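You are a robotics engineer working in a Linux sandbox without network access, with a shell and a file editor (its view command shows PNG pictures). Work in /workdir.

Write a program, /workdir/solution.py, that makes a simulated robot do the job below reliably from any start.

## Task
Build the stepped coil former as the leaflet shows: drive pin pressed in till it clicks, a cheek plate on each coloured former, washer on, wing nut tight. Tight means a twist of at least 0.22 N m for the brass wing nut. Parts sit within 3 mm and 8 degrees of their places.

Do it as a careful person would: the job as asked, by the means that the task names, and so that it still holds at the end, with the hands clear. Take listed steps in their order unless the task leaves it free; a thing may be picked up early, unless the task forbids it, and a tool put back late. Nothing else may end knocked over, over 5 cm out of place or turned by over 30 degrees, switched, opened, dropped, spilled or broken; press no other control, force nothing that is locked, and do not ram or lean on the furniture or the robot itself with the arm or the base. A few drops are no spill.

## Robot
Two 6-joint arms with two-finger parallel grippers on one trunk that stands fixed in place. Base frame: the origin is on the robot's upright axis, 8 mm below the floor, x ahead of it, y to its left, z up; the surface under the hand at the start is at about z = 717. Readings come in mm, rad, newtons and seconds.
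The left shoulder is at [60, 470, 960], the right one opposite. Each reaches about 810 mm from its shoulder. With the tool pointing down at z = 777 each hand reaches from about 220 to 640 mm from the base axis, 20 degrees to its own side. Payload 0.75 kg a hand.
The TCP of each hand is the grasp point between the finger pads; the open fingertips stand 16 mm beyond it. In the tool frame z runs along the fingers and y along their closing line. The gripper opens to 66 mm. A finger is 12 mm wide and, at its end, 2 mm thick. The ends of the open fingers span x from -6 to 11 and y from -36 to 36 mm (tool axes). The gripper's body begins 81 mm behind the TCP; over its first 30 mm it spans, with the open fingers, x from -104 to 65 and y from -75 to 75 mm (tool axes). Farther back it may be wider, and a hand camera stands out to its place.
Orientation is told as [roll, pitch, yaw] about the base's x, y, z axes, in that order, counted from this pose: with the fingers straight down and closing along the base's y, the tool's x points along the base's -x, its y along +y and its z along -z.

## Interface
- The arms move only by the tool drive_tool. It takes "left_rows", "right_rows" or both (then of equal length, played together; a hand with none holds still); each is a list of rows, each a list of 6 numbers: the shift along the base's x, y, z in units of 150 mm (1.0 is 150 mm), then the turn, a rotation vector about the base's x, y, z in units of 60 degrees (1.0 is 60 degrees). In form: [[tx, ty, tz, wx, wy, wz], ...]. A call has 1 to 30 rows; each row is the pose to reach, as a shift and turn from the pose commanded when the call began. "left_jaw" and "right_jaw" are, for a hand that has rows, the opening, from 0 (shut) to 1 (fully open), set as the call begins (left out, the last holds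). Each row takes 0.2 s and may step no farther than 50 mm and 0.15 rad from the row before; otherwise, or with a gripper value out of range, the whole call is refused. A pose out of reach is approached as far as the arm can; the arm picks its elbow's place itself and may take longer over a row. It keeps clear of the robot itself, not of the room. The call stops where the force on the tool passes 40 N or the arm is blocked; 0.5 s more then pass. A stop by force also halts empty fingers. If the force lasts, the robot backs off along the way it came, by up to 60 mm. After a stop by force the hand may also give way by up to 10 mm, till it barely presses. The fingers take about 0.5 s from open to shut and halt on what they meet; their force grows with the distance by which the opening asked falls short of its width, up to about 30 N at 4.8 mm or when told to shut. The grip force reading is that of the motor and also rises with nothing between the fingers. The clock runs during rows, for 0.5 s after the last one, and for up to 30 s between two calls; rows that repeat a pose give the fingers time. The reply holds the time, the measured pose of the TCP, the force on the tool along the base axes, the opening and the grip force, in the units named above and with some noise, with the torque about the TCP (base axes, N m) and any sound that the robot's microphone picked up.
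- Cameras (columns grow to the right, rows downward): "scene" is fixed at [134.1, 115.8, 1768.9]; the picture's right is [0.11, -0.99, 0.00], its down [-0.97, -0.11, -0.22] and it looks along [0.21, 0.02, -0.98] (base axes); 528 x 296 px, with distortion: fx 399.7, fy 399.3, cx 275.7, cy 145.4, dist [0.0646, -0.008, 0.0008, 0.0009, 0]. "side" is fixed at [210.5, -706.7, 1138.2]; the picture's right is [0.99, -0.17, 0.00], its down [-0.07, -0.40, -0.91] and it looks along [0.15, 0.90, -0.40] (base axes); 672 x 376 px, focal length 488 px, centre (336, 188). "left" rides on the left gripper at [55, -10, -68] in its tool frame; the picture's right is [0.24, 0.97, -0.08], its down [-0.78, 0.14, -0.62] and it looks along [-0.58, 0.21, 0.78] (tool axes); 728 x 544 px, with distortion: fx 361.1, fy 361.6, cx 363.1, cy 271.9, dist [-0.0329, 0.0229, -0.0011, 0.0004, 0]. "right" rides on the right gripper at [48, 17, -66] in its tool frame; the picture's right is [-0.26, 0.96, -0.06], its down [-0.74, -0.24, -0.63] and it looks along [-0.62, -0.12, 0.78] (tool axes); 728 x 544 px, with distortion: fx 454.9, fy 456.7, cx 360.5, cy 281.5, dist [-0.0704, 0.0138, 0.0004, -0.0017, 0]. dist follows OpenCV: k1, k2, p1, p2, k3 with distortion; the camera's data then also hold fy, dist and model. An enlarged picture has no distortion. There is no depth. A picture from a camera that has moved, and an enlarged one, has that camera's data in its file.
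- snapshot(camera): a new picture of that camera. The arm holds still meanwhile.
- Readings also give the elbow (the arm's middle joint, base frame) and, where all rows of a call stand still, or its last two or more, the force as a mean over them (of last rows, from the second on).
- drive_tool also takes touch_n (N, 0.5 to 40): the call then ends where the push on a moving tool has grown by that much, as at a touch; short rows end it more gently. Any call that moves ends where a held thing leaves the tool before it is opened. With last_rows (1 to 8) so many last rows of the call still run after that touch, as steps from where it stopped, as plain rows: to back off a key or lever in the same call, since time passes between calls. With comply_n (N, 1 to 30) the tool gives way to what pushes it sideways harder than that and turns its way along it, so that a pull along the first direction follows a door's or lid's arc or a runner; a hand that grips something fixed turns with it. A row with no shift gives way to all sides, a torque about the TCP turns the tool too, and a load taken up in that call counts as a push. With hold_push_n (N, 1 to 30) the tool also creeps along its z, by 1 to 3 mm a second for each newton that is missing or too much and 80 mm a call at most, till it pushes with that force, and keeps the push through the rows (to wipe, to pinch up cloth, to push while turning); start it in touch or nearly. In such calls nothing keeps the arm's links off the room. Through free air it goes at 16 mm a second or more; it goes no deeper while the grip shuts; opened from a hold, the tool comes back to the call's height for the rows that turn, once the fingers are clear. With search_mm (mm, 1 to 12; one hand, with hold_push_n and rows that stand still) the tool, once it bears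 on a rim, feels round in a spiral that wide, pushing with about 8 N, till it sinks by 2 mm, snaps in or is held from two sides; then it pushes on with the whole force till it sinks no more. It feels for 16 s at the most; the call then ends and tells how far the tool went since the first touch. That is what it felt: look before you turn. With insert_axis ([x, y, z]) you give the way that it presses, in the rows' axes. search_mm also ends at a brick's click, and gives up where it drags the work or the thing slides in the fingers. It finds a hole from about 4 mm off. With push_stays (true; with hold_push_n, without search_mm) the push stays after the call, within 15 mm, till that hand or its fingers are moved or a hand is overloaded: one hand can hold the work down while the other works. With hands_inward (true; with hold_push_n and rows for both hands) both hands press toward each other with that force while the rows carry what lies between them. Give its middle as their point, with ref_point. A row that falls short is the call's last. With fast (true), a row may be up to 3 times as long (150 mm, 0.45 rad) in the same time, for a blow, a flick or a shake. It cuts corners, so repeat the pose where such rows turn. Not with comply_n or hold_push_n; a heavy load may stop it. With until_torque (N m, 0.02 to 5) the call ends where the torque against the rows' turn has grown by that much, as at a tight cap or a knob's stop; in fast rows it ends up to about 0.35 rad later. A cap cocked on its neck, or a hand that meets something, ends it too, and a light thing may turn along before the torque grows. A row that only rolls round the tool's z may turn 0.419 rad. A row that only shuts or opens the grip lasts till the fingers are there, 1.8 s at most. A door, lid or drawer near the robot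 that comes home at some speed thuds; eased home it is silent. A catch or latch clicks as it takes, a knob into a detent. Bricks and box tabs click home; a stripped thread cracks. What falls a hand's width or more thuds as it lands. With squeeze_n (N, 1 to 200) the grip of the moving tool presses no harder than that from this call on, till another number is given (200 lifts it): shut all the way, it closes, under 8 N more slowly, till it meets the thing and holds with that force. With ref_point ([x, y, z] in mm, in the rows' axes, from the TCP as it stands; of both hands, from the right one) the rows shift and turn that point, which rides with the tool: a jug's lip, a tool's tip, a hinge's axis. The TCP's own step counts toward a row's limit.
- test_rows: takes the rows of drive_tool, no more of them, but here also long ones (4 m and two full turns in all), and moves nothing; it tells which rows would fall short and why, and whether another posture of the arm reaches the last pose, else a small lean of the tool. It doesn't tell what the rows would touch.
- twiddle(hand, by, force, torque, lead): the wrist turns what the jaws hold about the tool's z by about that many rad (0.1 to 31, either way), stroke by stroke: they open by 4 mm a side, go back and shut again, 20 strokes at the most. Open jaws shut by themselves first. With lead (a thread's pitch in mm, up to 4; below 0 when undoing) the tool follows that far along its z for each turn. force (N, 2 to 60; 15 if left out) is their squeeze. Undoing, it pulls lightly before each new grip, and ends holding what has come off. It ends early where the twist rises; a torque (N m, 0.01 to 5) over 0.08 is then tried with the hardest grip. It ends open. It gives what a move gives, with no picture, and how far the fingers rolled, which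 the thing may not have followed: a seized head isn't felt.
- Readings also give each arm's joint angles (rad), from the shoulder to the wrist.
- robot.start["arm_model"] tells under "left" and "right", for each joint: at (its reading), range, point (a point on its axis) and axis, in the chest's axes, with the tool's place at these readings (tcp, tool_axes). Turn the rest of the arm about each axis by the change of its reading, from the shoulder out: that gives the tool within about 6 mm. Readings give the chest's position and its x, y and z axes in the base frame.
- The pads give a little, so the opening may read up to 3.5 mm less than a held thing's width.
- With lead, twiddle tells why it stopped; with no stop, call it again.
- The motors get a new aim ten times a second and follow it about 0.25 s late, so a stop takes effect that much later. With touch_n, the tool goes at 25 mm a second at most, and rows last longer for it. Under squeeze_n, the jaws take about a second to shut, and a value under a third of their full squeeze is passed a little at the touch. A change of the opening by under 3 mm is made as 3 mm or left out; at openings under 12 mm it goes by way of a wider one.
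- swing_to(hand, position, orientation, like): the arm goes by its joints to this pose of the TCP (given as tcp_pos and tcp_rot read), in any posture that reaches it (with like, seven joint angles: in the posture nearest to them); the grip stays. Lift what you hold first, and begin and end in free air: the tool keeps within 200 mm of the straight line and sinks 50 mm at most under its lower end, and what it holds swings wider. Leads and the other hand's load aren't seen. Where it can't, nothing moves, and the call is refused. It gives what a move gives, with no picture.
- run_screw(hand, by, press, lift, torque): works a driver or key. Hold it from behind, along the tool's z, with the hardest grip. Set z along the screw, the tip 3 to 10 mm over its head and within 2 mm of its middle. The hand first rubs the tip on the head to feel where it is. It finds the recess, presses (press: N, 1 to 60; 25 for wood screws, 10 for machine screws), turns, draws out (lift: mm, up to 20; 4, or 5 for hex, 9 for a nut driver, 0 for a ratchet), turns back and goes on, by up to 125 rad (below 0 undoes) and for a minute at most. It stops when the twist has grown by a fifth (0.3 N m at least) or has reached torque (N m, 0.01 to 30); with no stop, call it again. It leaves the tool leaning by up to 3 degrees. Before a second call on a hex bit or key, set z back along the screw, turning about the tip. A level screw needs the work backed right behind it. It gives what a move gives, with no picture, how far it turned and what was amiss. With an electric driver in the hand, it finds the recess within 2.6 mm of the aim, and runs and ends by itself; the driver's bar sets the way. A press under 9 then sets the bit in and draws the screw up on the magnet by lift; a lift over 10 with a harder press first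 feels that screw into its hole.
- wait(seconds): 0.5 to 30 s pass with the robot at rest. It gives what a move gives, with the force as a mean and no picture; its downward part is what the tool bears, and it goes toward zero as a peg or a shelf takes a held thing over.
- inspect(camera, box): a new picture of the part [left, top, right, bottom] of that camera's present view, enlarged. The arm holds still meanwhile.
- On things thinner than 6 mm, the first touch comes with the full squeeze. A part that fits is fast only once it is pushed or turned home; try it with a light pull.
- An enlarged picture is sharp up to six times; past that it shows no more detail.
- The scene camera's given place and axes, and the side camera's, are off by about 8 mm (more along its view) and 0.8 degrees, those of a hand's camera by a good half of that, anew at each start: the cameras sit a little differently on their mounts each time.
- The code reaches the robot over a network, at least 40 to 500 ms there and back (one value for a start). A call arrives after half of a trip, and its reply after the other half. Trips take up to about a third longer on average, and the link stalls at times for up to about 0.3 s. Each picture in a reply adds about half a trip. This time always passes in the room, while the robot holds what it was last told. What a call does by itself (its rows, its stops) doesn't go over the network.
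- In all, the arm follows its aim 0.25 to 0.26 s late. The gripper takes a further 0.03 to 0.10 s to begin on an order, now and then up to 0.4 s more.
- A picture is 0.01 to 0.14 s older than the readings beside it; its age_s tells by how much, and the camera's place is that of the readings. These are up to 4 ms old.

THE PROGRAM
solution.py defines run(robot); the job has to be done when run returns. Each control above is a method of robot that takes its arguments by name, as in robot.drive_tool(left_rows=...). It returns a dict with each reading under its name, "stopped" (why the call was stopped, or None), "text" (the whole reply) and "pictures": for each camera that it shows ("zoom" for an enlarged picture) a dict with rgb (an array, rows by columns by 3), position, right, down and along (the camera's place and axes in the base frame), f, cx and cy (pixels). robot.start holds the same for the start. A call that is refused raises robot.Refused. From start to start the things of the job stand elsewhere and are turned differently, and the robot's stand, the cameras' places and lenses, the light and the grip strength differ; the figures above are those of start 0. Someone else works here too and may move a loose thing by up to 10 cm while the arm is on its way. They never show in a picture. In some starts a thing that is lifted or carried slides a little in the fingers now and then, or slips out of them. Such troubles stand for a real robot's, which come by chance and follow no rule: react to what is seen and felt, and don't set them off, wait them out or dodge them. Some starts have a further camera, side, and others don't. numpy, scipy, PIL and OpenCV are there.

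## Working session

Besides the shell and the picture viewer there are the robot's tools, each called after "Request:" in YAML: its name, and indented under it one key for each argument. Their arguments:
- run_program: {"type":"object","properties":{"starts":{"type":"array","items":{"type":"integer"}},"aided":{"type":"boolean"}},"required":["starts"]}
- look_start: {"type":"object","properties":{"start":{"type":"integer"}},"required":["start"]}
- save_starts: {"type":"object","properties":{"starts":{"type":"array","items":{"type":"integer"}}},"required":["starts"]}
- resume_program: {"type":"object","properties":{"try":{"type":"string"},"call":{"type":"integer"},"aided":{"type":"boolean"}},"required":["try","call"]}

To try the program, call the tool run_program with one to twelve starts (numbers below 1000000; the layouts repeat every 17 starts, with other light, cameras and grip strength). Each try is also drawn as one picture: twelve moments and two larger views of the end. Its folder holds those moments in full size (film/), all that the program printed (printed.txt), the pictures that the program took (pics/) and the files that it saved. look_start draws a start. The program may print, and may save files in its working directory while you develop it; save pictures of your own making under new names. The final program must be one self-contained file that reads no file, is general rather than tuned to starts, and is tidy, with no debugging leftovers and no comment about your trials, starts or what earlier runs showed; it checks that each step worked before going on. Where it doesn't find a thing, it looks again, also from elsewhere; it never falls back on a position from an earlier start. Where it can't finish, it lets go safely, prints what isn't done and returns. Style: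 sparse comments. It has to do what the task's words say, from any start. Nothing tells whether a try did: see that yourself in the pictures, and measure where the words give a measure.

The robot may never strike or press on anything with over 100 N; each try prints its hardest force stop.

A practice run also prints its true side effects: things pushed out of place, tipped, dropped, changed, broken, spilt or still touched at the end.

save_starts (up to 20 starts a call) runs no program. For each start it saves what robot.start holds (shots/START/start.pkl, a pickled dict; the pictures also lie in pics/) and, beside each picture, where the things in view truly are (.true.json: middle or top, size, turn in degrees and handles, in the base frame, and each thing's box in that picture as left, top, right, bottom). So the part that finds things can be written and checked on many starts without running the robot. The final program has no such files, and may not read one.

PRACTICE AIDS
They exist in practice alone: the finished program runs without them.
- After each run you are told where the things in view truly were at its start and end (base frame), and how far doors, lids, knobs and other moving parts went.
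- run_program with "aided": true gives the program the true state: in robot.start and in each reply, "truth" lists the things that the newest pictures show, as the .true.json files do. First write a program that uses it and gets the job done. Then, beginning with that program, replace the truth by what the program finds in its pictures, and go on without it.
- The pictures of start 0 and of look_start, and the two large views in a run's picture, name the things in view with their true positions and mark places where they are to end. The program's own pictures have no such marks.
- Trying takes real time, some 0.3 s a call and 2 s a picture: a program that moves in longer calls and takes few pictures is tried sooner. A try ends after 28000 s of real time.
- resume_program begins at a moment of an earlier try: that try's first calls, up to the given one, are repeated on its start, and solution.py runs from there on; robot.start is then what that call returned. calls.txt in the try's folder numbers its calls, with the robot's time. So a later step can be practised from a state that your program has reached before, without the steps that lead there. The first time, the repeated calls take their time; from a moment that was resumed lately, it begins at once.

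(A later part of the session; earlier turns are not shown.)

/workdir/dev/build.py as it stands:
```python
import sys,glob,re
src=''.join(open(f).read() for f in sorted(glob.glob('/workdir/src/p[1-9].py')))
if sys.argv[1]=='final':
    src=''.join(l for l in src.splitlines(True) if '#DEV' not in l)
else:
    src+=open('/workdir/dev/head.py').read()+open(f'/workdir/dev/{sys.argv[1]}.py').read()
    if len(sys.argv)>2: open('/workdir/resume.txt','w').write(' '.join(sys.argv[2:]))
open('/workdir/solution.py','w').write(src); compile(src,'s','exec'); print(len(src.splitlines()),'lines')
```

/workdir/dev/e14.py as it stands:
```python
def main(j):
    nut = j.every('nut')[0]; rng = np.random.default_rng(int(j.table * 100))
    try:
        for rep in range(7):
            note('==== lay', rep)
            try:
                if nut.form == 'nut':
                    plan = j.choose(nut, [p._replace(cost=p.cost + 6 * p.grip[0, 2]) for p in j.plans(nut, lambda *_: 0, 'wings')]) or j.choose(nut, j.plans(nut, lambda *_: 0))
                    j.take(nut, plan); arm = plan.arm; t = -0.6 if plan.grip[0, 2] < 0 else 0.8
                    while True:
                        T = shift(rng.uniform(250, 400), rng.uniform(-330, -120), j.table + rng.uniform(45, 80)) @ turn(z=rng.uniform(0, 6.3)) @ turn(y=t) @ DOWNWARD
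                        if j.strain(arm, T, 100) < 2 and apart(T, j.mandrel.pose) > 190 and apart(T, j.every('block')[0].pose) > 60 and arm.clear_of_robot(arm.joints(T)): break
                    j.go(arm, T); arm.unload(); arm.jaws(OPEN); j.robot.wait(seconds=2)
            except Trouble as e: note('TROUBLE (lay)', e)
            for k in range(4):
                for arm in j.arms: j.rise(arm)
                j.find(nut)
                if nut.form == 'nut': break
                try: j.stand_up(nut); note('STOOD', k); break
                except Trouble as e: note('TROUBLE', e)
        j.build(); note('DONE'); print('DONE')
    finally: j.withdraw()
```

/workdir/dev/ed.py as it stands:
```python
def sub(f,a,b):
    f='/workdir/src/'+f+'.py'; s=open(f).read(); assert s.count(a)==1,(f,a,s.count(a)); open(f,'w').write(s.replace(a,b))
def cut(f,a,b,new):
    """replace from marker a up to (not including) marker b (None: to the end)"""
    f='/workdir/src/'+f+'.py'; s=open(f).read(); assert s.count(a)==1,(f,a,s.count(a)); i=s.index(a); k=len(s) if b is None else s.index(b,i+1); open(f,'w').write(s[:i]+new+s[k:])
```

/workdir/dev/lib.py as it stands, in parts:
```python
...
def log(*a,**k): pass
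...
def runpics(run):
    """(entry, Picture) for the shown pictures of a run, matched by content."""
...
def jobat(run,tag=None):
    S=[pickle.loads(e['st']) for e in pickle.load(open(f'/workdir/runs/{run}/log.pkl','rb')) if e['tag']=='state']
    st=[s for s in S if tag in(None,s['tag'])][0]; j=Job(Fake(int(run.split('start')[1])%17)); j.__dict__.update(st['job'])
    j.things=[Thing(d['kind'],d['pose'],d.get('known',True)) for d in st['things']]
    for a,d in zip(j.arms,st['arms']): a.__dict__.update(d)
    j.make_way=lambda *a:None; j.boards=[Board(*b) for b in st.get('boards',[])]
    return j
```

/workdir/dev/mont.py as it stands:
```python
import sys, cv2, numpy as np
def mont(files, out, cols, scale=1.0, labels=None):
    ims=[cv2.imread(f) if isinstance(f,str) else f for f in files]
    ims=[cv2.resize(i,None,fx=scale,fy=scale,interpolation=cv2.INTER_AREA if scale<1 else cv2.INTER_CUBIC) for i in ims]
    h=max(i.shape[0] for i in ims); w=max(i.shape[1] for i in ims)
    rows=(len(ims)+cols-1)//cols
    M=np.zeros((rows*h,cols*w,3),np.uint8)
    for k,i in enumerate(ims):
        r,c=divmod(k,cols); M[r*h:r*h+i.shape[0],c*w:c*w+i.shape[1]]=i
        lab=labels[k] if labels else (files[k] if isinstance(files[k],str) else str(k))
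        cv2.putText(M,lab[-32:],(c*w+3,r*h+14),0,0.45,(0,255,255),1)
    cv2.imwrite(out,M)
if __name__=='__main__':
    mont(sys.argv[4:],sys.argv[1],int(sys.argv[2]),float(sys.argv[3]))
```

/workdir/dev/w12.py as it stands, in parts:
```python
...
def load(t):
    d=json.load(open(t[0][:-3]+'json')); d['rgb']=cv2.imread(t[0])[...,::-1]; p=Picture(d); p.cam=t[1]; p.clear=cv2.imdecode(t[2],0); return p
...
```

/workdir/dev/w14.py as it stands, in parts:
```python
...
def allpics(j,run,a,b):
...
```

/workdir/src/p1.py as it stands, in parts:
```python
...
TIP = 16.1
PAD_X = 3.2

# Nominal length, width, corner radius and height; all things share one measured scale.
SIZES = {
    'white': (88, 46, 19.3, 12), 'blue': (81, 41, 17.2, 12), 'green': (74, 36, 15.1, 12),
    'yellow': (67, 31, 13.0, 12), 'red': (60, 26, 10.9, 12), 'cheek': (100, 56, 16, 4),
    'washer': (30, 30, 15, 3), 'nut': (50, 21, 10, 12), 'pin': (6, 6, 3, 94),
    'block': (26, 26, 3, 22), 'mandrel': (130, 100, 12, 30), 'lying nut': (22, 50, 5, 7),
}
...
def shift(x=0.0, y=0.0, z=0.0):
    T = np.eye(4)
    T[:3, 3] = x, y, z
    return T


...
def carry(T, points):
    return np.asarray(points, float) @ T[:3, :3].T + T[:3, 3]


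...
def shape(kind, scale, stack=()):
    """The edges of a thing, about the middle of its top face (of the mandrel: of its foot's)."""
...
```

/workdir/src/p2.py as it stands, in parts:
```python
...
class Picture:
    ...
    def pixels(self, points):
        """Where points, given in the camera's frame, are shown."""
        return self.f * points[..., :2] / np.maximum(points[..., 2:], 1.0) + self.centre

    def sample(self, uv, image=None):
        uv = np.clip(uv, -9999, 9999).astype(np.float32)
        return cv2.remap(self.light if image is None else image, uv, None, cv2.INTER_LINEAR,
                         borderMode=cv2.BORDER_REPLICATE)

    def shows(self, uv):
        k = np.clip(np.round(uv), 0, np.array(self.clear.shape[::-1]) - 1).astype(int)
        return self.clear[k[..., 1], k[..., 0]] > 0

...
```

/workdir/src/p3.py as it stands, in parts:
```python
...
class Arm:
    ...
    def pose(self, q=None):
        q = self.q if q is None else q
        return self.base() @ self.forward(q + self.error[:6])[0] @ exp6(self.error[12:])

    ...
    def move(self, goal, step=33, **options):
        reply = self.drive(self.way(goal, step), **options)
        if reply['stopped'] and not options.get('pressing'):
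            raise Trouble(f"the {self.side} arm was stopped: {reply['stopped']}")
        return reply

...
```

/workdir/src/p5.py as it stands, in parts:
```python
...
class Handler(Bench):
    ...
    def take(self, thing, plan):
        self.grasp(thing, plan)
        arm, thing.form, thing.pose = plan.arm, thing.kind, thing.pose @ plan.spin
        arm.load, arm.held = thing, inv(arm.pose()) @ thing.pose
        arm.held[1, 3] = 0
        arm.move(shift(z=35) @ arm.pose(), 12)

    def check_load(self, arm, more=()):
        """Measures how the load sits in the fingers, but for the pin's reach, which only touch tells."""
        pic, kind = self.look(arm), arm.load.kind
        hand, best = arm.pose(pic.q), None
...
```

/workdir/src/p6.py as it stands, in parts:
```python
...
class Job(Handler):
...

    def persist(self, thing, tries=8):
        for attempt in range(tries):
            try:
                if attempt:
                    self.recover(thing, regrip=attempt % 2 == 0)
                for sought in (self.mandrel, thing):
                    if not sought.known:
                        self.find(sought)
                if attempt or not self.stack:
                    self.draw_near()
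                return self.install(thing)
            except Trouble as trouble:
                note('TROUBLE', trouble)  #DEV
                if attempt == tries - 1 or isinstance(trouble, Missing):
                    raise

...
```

Request:
resume_program:
  try: "038_start69"
  call: 582
  aided: true

```text
start 69: the program ran to its end; ended at 1170 s after 24 calls; force stops 0; side effects: none; picture: runs/041_start69/film.png
truly, at the start (base frame, mm): mandrel foot middle [371.0, 20.0, 772.0], turned 25.0 degrees; white former middle [260.0, -163.0, 727.0], turned 10.0 degrees; brown cheek plate middle [364.0, 360.0, 732.0], turned 3.0 degrees; blue former middle [268.0, -267.0, 727.0], turned 78.0 degrees; brown cheek plate middle [368.0, 274.0, 732.0], turned 3.0 degrees; green former middle [347.0, -181.0, 727.0], turned 23.0 degrees; brown cheek plate middle [372.0, 188.0, 732.0], turned 3.0 degrees; yellow former middle [352.0, -340.0, 727.0], turned 130.0 degrees; brown cheek plate middle [239.0, 356.0, 732.0], turned 10.0 degrees; red former middle [387.0, -259.0, 727.0], turned 63.0 degrees; brown cheek plate middle [242.0, 264.0, 732.0], turned 167.0 degrees; wide washer middle [245.0, 182.0, 731.0], turned 111.0 degrees; drive pin middle [247.0, -316.0, 765.0], turned 88.0 degrees; brass wing nut middle [196.0, -319.0, 731.0], turned -179.0 degrees; former board middle [300.0, -247.0, 728.0], turned -92.0 degrees; cheek board middle [304.0, 271.0, 722.0], turned -87.0 degrees
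truly, at the end (base frame, mm): mandrel foot middle [340.0, 4.0, 772.0], turned 19.0 degrees; white former middle [340.0, 4.0, 747.0], turned 18.0 degrees; brown cheek plate middle [340.0, 5.0, 798.0], turned 17.0 degrees; blue former middle [340.0, 5.0, 762.0], turned 18.0 degrees; brown cheek plate middle [340.0, 4.0, 769.0], turned 18.0 degrees; green former middle [340.0, 4.0, 776.0], turned 18.0 degrees; brown cheek plate middle [340.0, 4.0, 754.0], turned 18.0 degrees; yellow former middle [339.0, 4.0, 791.0], turned 18.0 degrees; brown cheek plate middle [340.0, 5.0, 813.0], turned 17.0 degrees; red former middle [340.0, 5.0, 806.0], turned 17.0 degrees; brown cheek plate middle [340.0, 4.0, 784.0], turned -162.0 degrees; wide washer middle [340.0, 4.0, 817.0], turned 31.0 degrees; drive pin middle [358.0, 10.0, 773.0], turned -120.0 degrees; brass wing nut middle [212.0, -321.0, 731.0], turned -171.0 degrees; former board middle [300.0, -247.0, 728.0], turned -92.0 degrees; cheek board middle [311.0, 258.0, 722.0], turned -91.0 degrees
^^^^^^^
  File "solution.py", line 847, in go
    arm.travel(goal, self.cruise(arm), **options)
    ~~~~~~~~~~^^^^^^^^^^^^^^^^^^^^^^^^^^^^^^^^^^^
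  File "solution.py", line 678, in travel
    self.move(self.pulled_in(shift(z=height - here[2, 3]) @ here))
    ~~~~~~~~~^^^^^^^^^^^^^^^^^^^^^^^^^^^^^^^^^^^^^^^^^^^^^^^^^^^^^
  File "solution.py", line 632, in move
    reply = self.drive(self.way(goal, step), **options)
  File "solution.py", line 609, in drive
    raise Trouble(f'the {NAMES[self.unload().kind]} slipped out of the fingers')
<run_path>.Trouble: the wing nut slipped out of the fingers
```

```bash
cd /workdir; grep -E "hand|TROUBLE|STOPPED|Error|plan" runs/041_start69/notes.txt | cut -c1-150 | head -30
```

```text
592 plan nut 2.569 right tilt 0.5 32.528 3 10
606 STOPPED stopped in row 5 (right hand): the held thing left the tool; the commanded pose is now the measured one
    j.take(nut, plan); arm = plan.arm; j.put_down(arm, [arm]); j.find(nut)
```

```bash
cd /workdir; for f in runs/03[1-8]*/notes.txt; do awk -v f=$(echo $f | cut -d/ -f2) '/plan /{p=$3" "$5" "$7} / width /{w=$3"/"$4; n=$1; h=""} /held /{if(h=="")h=$0} /left the tool/{print f, p, w, "calls after grip", $1-n, "row", $6}' $f; done; echo; for f in runs/03[1-8]*/notes.txt; do awk -v f=$(echo $f | cut -d/ -f2) '/plan nut/{p=$7; k=1} / width /{w=$3-$4} /at grip/{g=$NF} /held nut/{if(k){k=0; $1=$2=$3=$5=""; print f, p, w, g, $0}}' $f; done | cut -c1-110
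```

```text
031_start16 nut right 0.5 18.6/19.666 calls after grip 16 row 4
035_start43 nut left 0.0 19.2/19.536 calls after grip 16 row 4
035_start44 cheek left 0.0 52.4/53.654 calls after grip 1 row 6
036_start35 nut right 0.5 17.5/18.518 calls after grip 3 row 4
036_start47 yellow right 0.0 28.7/29.865 calls after grip 6 row 7
036_start52 nut right 0.5 17.5/18.506 calls after grip 3 row 5
037_start11 mandrel left 0.0 9.4/9.693 calls after grip 8 row 10
037_start5 mandrel left 0.5 9.6/9.891 calls after grip 9 row 18
037_start7 mandrel left 0.25 9.6/9.822 calls after grip 5 row 21
037_start7 mandrel left 0.25 9.6/9.822 calls after grip 5 row 14
038_start20 nut right 0.0 19.2/18.962 calls after grip 21 row 5
038_start22 mandrel left 0.5 9.9/9.907 calls after grip 6 row 23
038_start22 mandrel left 0.78 9.5/9.907 calls after grip 6 row 18
038_start22 nut right 0.0 19.8/19.814 calls after grip 1 row 6
038_start23 cheek left 0.0 53.7/54.835 calls after grip 3 row 6
038_start23 green right 0.25 34.3/35.251 calls after grip 1 row 6
038_start69 nut right 0.5 17.6/18.528 calls after grip 3 row 5

031_start0 0.5 -1.666 1.47]    0.821  [ 0.16 0.06 0.01 0.68 -2.34 0.7 ] w 17.4
031_start0 0.0 -0.066 3.83]    0.903  [ 0.62 -0.03 0.77 -0.3 -0.98 0.09] w 19.0
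031_start16 0.5 -1.066 0.64]    0.833  [-0.06 0.08 0.57 -0.89 0.3 0.05] w 18.6
031_start3 0.25 -0.256 0.55]    0.681  [-0.27 -0.26 0.94 1.48 4.06 -0.58] w 18.7
031_start8 0.0 0.232 0.28]    0.828  [ 0.67 0.03 0.78 0.27 -0.6 -0.51] w 19.6
031_start8 0.0 -0.168 -0.16]    0.809  [ 0.03 -0.16 0.99 -0.36 -0.79 1.06] w 19.2
032_start41 0.25 -0.438 0.45]    0.807  [ 0.32 -0.02 -0.59 -0.02 -0.16 0.5 ] w 19.2
032_start5 0.0 0.212 -0.15]    0.867  [-0.4 0.01 0.62 0.17 -0.34 0.79] w 20.0
032_start6 0.0 0.014 -0.05]    0.815  [ 0.28 0.03 0.59 0.28 -0.84 -0.38] w 19.6
035_start38 0.0 -0.118 0.38]    0.764  [-0.27 -0.1 -0.03 -0.47 -0.88 0.97] w 19.6
035_start38 0.0 -0.518 0.84]    0.777  [ 1.02 0.06 -0.28 -0.24 -1.31 0.06] w 19.2
035_start43 0.0 -0.336 0.48]    0.866  [ 0.1 -0.08 0.09 1.63 -0.55 -0.72] w 19.2
035_start43 0.0 -0.336 0.25]    0.871  [-0.24 -0.07 -0.26 -0.64 -0.53 -0.2 ] w 19.2
035_start44 0.0 -0.162 ]    0.817  [ 0.3 -0.06 -0.12 1.3 -0.69 -1.25] w 19.0
035_start44 0.0 -0.562 0.46]    0.913  [ 0.39 -0.18 0.36 0.04 -1.04 -0.47] w 18.6
035_start45 0.0 -0.49 ]    0.857  [ 0.36 -0.08 -0.05 1.56 -1.41 -0.14] w 18.9
035_start45 0.0 0.11 1.54]    0.873  [-0.78 0.15 0.39 -0.54 -0.47 -0.65] w 19.3
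035_start46 0.25 -0.728 ]    0.844  [ 0.14 0.16 0.19 -1.09 -0.67 1.4 ] w 18.1
036_start35 0.5 -1.018 0.13]    0.788  [-0.66 0.07 -1.13 0.62 -4. -0.95] w 17.1
036_start35 0.5 -1.018 0.37]    0.895  [-0.2 0.01 0.17 -1.15 -1.53 -0.67] w 17.5
036_start47 0.25 -0.168 -1.31]    0.725  [ 0.22 0.07 -0.19 0.31 -1.9 -0.96] w 19.1
036_start48 0.25 -0.29 -0.49]    0.882  [-0.04 -0.12 -0.01 0.22 0.38 -1.25] w 45.4
036_start48 0.0 -0.298 3.05]    0.828  [-0.05 0.47 0.01 -1.46 0.4 -0.02] w 18.2
036_start49 0.0 -0.406 1.19]    0.752  [-0.22 0.1 0.77 -0.36 -0.89 1.07] w 19.5
036_start49 0.0 -0.106 2.16]    0.703  [-0.13 -0.1 0.31 0.21 -0.48 -1.4 ] w 19.8
036_start52 0.5 -1.006 -0.22]    0.687  [-0.09 0.07 0.55 0.36 -0.48 0.19] w 17.5
036_start52 0.25 -0.006 0.75]    0.857  [-0.93 0.21 1.02 -0.06 -0.3 0.46] w 18.5
038_start20 0.0 0.238 -0.43]    0.756  [-0.19 0.09 -0.5 -0.69 -4.37 -0.01] w 19.2
038_start21 0.0 -0.024 -0.98]    0.84  [ 0.58 -0.13 -0.48 0.94 -1.27 0.66] w 19.6
038_start21 0.0 -0.324 0.42]    0.881  [-0.52 0.09 0.37 0.41 0.56 0.2 ] w 19.4
038_start22 0.0 -0.014 0.05]    0.857  [-0.16 0.01 0.07 0.78 -0.81 1.02] w 19.8
038_start23 0.0 0.116 -0.61]    0.841  [-0.59 -0.07 0.58 0.77 -0.8 1.22] w 19.7
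038_start24 0.25 -0.02 -0.69]    0.793  [-0.03 0. 0.51 -0.08 0.16 1. ] w 19.6
038_start25 0.25 -0.764 1.33]    0.671  [-1.88 -0. 0.89 0.47 0.06 -0.56] w 18.6
038_start36 0.0 0.018 0.95]    0.748  [ 0.22 -0.28 0.99 0.08 0.22 -1.38] w 18.6
038_start36 0.0 0.018 -0.57]    0.775  [ 0.66 0.13 -0.01 -1.28 -0.39 1.17] w 18.6
038_start69 0.5 -0.928 0.94]    0.797  [ -0.15 0.13 2.3 0.15 -10.63 1.41] w 17.6
```

```bash
cd /workdir/dev; cat > x6.py <<'E'
from lib import *
for run,c in (('038_start69',600),('039_start69',600),('041_start69',606),('040_start69',604),('036_start35',None),('036_start52',None)):
    L=pickle.load(open(f'/workdir/runs/{run}/log.pkl','rb')); j=jobat(run if run[:3] in('036','038') else '038_start69'); a=j.arms[1]
    for e in L:
        if e['tag']=='drive' and (e['call']==c or 'left the tool' in (e['reply']['stopped'] or '')):
            print(run,e['call'],e['n'],j.table.round(),[carry(a.pose(e[k]),[3,0,12]).round() for k in('q0','q','aim')], a.pose(e['q'])[:3,2])
E
timeout 200 python3 x6.py; ls ../runs/038_start69/film | head -20; ls ../shots/1/pics
```

```text
038_start69 600 6 713.0 [array([ 198., -321.,  765.]), array([ 196., -321.,  857.]), array([ 198., -321.,  863.])] [-0.47 -0.01 -0.88]
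039_start69 600 6 713.0 [array([ 197., -320.,  765.]), array([ 196., -320.,  857.]), array([ 197., -320.,  863.])] [-0.47 -0.   -0.88]
041_start69 606 6 713.0 [array([ 196., -322.,  765.]), array([ 196., -321.,  858.]), array([ 196., -322.,  863.])] [-0.48 -0.   -0.88]
040_start69 639 21 713.0 [array([ 341., -325.,  741.]), array([ 340., -289.,  731.]), array([ 341., -289.,  732.])] [ 0.   -0.66 -0.75]
036_start35 615 6 713.0 [array([ 199., -321.,  765.]), array([ 197., -321.,  849.]), array([ 199., -321.,  863.])] [-0.47  0.01 -0.88]
036_start52 822 6 714.0 [array([ 197., -320.,  764.]), array([ 195., -322.,  858.]), array([ 197., -320.,  863.])] [-0.48 -0.01 -0.88]
00_0s.png
01_59s.png
02_186s.png
03_290s.png
04_457s.png
05_867s.png
06_1071s.png
07_1480s.png
08_1831s.png
09_2260s.png
10_3089s.png
11_3354s.png
000_left.json
000_left.png
000_left.true.json
000_right.json
000_right.png
000_right.true.json
000_scene.json
000_scene.png
000_scene.true.json
000_side.json
000_side.png
000_side.true.json
```

View /workdir/start0/pics/000_side.png

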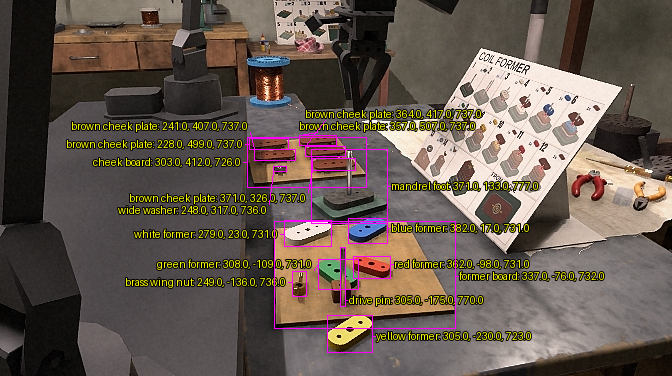

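```bash
cd /workdir/dev; cat > x7.py <<'E'
from lib import *
from w14 import allpics
j=jobat('038_start69','washer')
P=[allpics(j,'038_start69',n,n)[0] for n in (668,670,672,676,678,682,684,686,688,701,806)]+[p for e,p in runpics('039_start69') if 590<e['call']<623]
ys=np.linspace(-420,-100,60); xs=np.arange(130,215,1.); zs=np.arange(715,900,1.5); S=np.zeros((len(zs),len(xs))); N=S.copy()
G=np.stack(np.meshgrid(zs,xs,ys,indexing='ij'),-1)[...,[1,2,0]]
for p in P:
    g=np.log(cv2.GaussianBlur(p.rgb.mean(2),(0,0),1.5)+10); m=np.hypot(cv2.Sobel(g,-1,1,0),cv2.Sobel(g,-1,0,1)); m=np.minimum(m,.3)
    q=carry(inv(p.cam),G.reshape(len(zs),-1,3)); uv=p.pixels(q); ok=(p.shows(uv)&(q[...,2]>20)).reshape(G.shape[:3]); S+=(p.sample(uv,m).reshape(ok.shape)*ok).sum(2); N+=ok.sum(2)
S/=N+60
for _ in range(5):
    a,b=np.unravel_index(S.argmax(),S.shape); print(xs[b],zs[a],S[a,b].round(3)); cv2.circle(S,(int(b),int(a)),8,0,-1)
E
timeout 300 python3 x7.py
```

```text
177.0 718.0 0.208
173.0 835.0 0.207
179.0 730.0 0.199
214.0 752.5 0.186
214.0 739.0 0.177
```

```bash
cd /workdir/dev && python3 - <<'E'
from ed import *
sub('p1',"PAD_X = 3.2\n","PAD_X = 3.2\nBODY_FRONT = 175.0\n")
sub('p5',"""        arm.move(shift(z=35) @ arm.pose(), 12)
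""","""        arm.move(shift(z=35) @ arm.pose(), 12)
        too_near = BODY_FRONT + 15 + SIZES[thing.kind][0] / 2 - thing.pose[0, 3]
        if too_near > 0:
            arm.move(shift(too_near) @ arm.pose(), 12)
""")
E
cd ..; python3 dev/build.py e15 038_start69 582
```

```text
1899 lines
```

Request:
resume_program:
  try: "038_start69"
  call: 582
  aided: true

```text
start 69: the program ran to its end; ended at 1248 s after 66 calls; force stops 0; side effects: former nut is still touched; picture: runs/042_start69/film.png
truly, at the start (base frame, mm): mandrel foot middle [371.0, 20.0, 772.0], turned 25.0 degrees; white former middle [260.0, -163.0, 727.0], turned 10.0 degrees; brown cheek plate middle [364.0, 360.0, 732.0], turned 3.0 degrees; blue former middle [268.0, -267.0, 727.0], turned 78.0 degrees; brown cheek plate middle [368.0, 274.0, 732.0], turned 3.0 degrees; green former middle [347.0, -181.0, 727.0], turned 23.0 degrees; brown cheek plate middle [372.0, 188.0, 732.0], turned 3.0 degrees; yellow former middle [352.0, -340.0, 727.0], turned 130.0 degrees; brown cheek plate middle [239.0, 356.0, 732.0], turned 10.0 degrees; red former middle [387.0, -259.0, 727.0], turned 63.0 degrees; brown cheek plate middle [242.0, 264.0, 732.0], turned 167.0 degrees; wide washer middle [245.0, 182.0, 731.0], turned 111.0 degrees; drive pin middle [247.0, -316.0, 765.0], turned 88.0 degrees; brass wing nut middle [196.0, -319.0, 731.0], turned -179.0 degrees; former board middle [300.0, -247.0, 728.0], turned -92.0 degrees; cheek board middle [304.0, 271.0, 722.0], turned -87.0 degrees
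truly, at the end (base frame, mm): mandrel foot middle [340.0, 4.0, 772.0], turned 19.0 degrees; white former middle [340.0, 4.0, 747.0], turned 18.0 degrees; brown cheek plate middle [340.0, 5.0, 798.0], turned 17.0 degrees; blue former middle [340.0, 5.0, 762.0], turned 18.0 degrees; brown cheek plate middle [340.0, 4.0, 769.0], turned 18.0 degrees; green former middle [340.0, 4.0, 776.0], turned 18.0 degrees; brown cheek plate middle [340.0, 4.0, 754.0], turned 18.0 degrees; yellow former middle [339.0, 4.0, 791.0], turned 18.0 degrees; brown cheek plate middle [340.0, 5.0, 813.0], turned 17.0 degrees; red former middle [340.0, 5.0, 806.0], turned 17.0 degrees; brown cheek plate middle [340.0, 4.0, 784.0], turned -162.0 degrees; wide washer middle [340.0, 4.0, 817.0], turned 31.0 degrees; drive pin middle [358.0, 10.0, 773.0], turned -120.0 degrees; brass wing nut middle [346.0, -295.0, 775.0], turned 180.0 degrees; former board middle [301.0, -248.0, 728.0], turned -93.0 degrees; cheek board middle [311.0, 258.0, 722.0], turned -91.0 degrees
```

```bash
cd /workdir; grep -E "hand|TROUBLE|STOPPED|Error|plan" runs/042_start69/notes.txt | cut -c1-150 | head -30
```

```text
592 plan nut 2.569 right tilt 0.5 32.528 3 10
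622 plan nut 0.811 right tilt -0.0 59.764 0 10
635 taken hand 0.557 [([347.0, -297.0, 768.0], 1)] 45.6
637 tilted hand 28.46 [([346.0, -295.0, 774.0], 28)] 45.6
639 10s hand 28.46 [([346.0, -295.0, 774.0], 28)] 45.6
642 squeeze 4 hand 28.525 [([346.0, -295.0, 774.0], 28)] 45.6
645 squeeze 2 hand 28.452 [([346.0, -295.0, 775.0], 28)] 45.9
648 squeeze 1 hand 28.452 [([346.0, -295.0, 775.0], 28)] 45.9
```

```bash
cd /workdir/dev && sed -i 's/6 \* p.grip\[0, 2\]/7 * p.grip[1, 2]/; s/t = -0.6 if plan.grip\[0, 2\] < 0 else 0.8/t = -0.8 if plan.grip[1, 2] + plan.grip[0, 2] < 0 else 0.95/; s/rng.uniform(45, 80)/rng.uniform(60, 90)/; s/j.build(); //' e14.py && python3 - <<'E'
from ed import *
sub('p6',"def persist(self, thing, tries=8):","def persist(self, thing, tries=10):")
E
cd ..; python3 dev/build.py e14 038_start69 582
```

```text
1907 lines
```

Request:
resume_program:
  try: "038_start69"
  call: 582

```text
start 69: the program ran to its end; ended at 2002 s after 407 calls; force stops 0; side effects: none; picture: runs/043_start69/film.png
truly, at the start (base frame, mm): mandrel foot middle [371.0, 20.0, 772.0], turned 25.0 degrees; white former middle [260.0, -163.0, 727.0], turned 10.0 degrees; brown cheek plate middle [364.0, 360.0, 732.0], turned 3.0 degrees; blue former middle [268.0, -267.0, 727.0], turned 78.0 degrees; brown cheek plate middle [368.0, 274.0, 732.0], turned 3.0 degrees; green former middle [347.0, -181.0, 727.0], turned 23.0 degrees; brown cheek plate middle [372.0, 188.0, 732.0], turned 3.0 degrees; yellow former middle [352.0, -340.0, 727.0], turned 130.0 degrees; brown cheek plate middle [239.0, 356.0, 732.0], turned 10.0 degrees; red former middle [387.0, -259.0, 727.0], turned 63.0 degrees; brown cheek plate middle [242.0, 264.0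, 732.0], turned 167.0 degrees; wide washer middle [245.0, 182.0, 731.0], turned 111.0 degrees; drive pin middle [247.0, -316.0, 765.0], turned 88.0 degrees; brass wing nut middle [196.0, -319.0, 731.0], turned -179.0 degrees; former board middle [300.0, -247.0, 728.0], turned -92.0 degrees; cheek board middle [304.0, 271.0, 722.0], turned -87.0 degrees
truly, at the end (base frame, mm): mandrel foot middle [340.0, 4.0, 772.0], turned 19.0 degrees; white former middle [340.0, 4.0, 747.0], turned 18.0 degrees; brown cheek plate middle [340.0, 5.0, 798.0], turned 17.0 degrees; blue former middle [340.0, 5.0, 762.0], turned 18.0 degrees; brown cheek plate middle [340.0, 4.0, 769.0], turned 18.0 degrees; green former middle [340.0, 4.0, 776.0], turned 18.0 degrees; brown cheek plate middle [340.0, 4.0, 754.0], turned 18.0 degrees; yellow former middle [339.0, 4.0, 791.0], turned 18.0 degrees; brown cheek plate middle [340.0, 5.0, 813.0], turned 17.0 degrees; red former middle [340.0, 5.0, 806.0], turned 17.0 degrees; brown cheek plate middle [340.0, 4.0, 784.0], turned -162.0 degrees; wide washer middle [340.0, 4.0, 817.0], turned 31.0 degrees; drive pin middle [358.0, 10.0, 773.0], turned -120.0 degrees; brass wing nut middle [346.0, -212.0, 731.0], turned 75.0 degrees; cheek board middle [311.0, 258.0, 722.0], turned -91.0 degrees; former board middle [300.0, -246.0, 728.0], turned -92.0 degrees
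DONE
```

```bash
cd /workdir; grep -E "====|STAND|STOOD|TROUBLE|FOUND|put |width|at grip|STOPPED|Error|TIGHT|plan lying" runs/043_start69/notes.txt | cut -c1-90 | head -120
```

```text
582 ==== lay 0
600 at grip [ 0.27 -0.29  0.67]
601 width 17.8 18.528
619 FOUND nut [ 372.1  -278.01  729.77] 0.001 0.851
619 ==== lay 1
630 at grip [-0.08 -0.26  0.14]
631 width 45.6 45.764
647 FOUND lying nut [ 376.67 -270.49  726.56] 0.269 0.867
648 plan lying nut 7.117 right tilt -0.5 59.208 0 10
648 STAND [1.7  0.72]
658 at grip [1.   1.2  1.68]
661 width 45.6 45.208
670 put [ 0.69  2.04 -1.44] [0.2 0.  2.7] 41.6
681 FOUND nut [ 383.4  -285.99  729.46] 0.0 0.893
681 STOOD 0
681 ==== lay 2
692 at grip [-0.7  -0.36  0.38]
693 width 45.6 45.764
710 FOUND lying nut [ 385.98 -253.06  728.48] 0.226 0.901
711 plan lying nut 5.321 right tilt -0.0 59.208 0 10
711 STAND [1.71 0.72]
719 at grip [-0.97  0.14  1.16]
720 width 44.3 45.208
728 put [ 2.98 -1.33 -0.18] [ 1.5 -2.2  5.3] 44.3
738 FOUND lying nut [ 391.4  -261.99  726.74] 0.269 0.929
738 TROUBLE the wing nut lies on its side
744 FOUND lying nut [ 391.64 -261.99  726.76] 0.25 0.921
745 plan lying nut 6.004 right tilt -0.5 59.208 0 10
745 STAND [1.68 0.72]
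754 at grip [0.83 0.34 2.61]
757 width 45.6 45.208
764 put [2.67 0.61 1.86] [ 0.  -0.5  6.4] 45.6
774 FOUND nut [ 371.83 -254.64  730.49] 0.0 0.901
774 STOOD 1
774 ==== lay 3
783 at grip [-0.63  0.57  0.23]
784 width 45.6 45.764
799 FOUND nut [ 241.5  -212.5   730.99] 0.0 0.909
799 ==== lay 4
811 at grip [-0.68  0.01  0.13]
812 width 45.6 45.764
829 FOUND nut [ 282.83 -271.14  731.56] 0.0 0.91
829 ==== lay 5
838 at grip [-0.37  1.23 -0.33]
841 width 45.6 45.764
857 FOUND lying nut [ 317.52 -198.45  727.03] 0.312 0.869
858 plan lying nut 3.435 right tilt -0.5 59.208 0 10
858 STAND [1.17 0.72]
869 at grip [-0.17  0.06  0.06]
870 width 45.1 45.208
880 put [ 4.41 -1.26  0.81] [ 0.  -5.1  5.2] 44.8
890 FOUND nut [ 345.47 -193.53  730.68] 0.0 0.911
890 STOOD 0
890 ==== lay 6
901 at grip [-0.45 -1.94  1.51]
903 width 45.6 45.764
920 FOUND lying nut [ 300.22 -220.85  724.6 ] 0.27 0.762
921 plan lying nut 3.399 right tilt -0.5 59.208 0 10
921 STAND [1.16 0.72]
924 TROUBLE the wing nut is not where it was
932 FOUND lying nut [ 300.64 -220.88  724.53] 0.27 0.833
933 plan lying nut 3.403 right tilt -0.5 59.208 0 10
933 STAND [1.16 0.72]
937 TROUBLE the wing nut is not where it was
945 FOUND lying nut [ 300.73 -220.76  724.71] 0.27 0.851
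946 plan lying nut 3.4 right tilt -0.5 59.208 0 10
946 STAND [1.16 0.72]
950 TROUBLE the wing nut is not where it was
958 FOUND lying nut [ 300.23 -221.07  727.27] 0.332 0.837
959 plan lying nut 3.411 right tilt -0.5 59.208 0 10
959 STAND [1.16 0.72]
969 at grip [0.46 0.73 1.6 ]
970 width 44.8 45.208
978 put [2.07 0.51 0.95] [-0.5 -2.6  4.6] 44.8
988 FOUND nut [ 343.37 -216.28  729.36] 0.0 0.888
988 STOOD 3
```

```bash
cd /workdir && ls && wc -l src/* && cat dev/build.py && cat dev/o.sh
```

```text
dev
pics
resume.txt
runs
shots
solution.py
src
src_031
src_036
src_038
start0
v
  242 src/p1.py
  216 src/p2.py
  311 src/p3.py
  345 src/p4.py
  257 src/p5.py
  463 src/p6.py
 1834 total
import sys,glob,re
src=''.join(open(f).read() for f in sorted(glob.glob('/workdir/src/p[1-9].py')))
if sys.argv[1]=='final':
    src=''.join(l for l in src.splitlines(True) if '#DEV' not in l)
else:
    src+=open('/workdir/dev/head.py').read()+open(f'/workdir/dev/{sys.argv[1]}.py').read()
    if len(sys.argv)>2: open('/workdir/resume.txt','w').write(' '.join(sys.argv[2:]))
open('/workdir/solution.py','w').write(src); compile(src,'s','exec'); print(len(src.splitlines()),'lines')
#!/bin/bash
cd /workdir; date; grep -E "TROUBLE|DRAG|STOPPED|SOUND|Error|FOUND|TIGHT${2}" runs/$1*/notes.txt | grep -v "FOUND mandrel" | sed "s/runs\/[0-9]*_start//; s/\/notes.txt//" | cut -c1-130 | awk -F: '{c[$1]++; if (c[$1]<=14) print}'; python3 dev/q.py $1
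```

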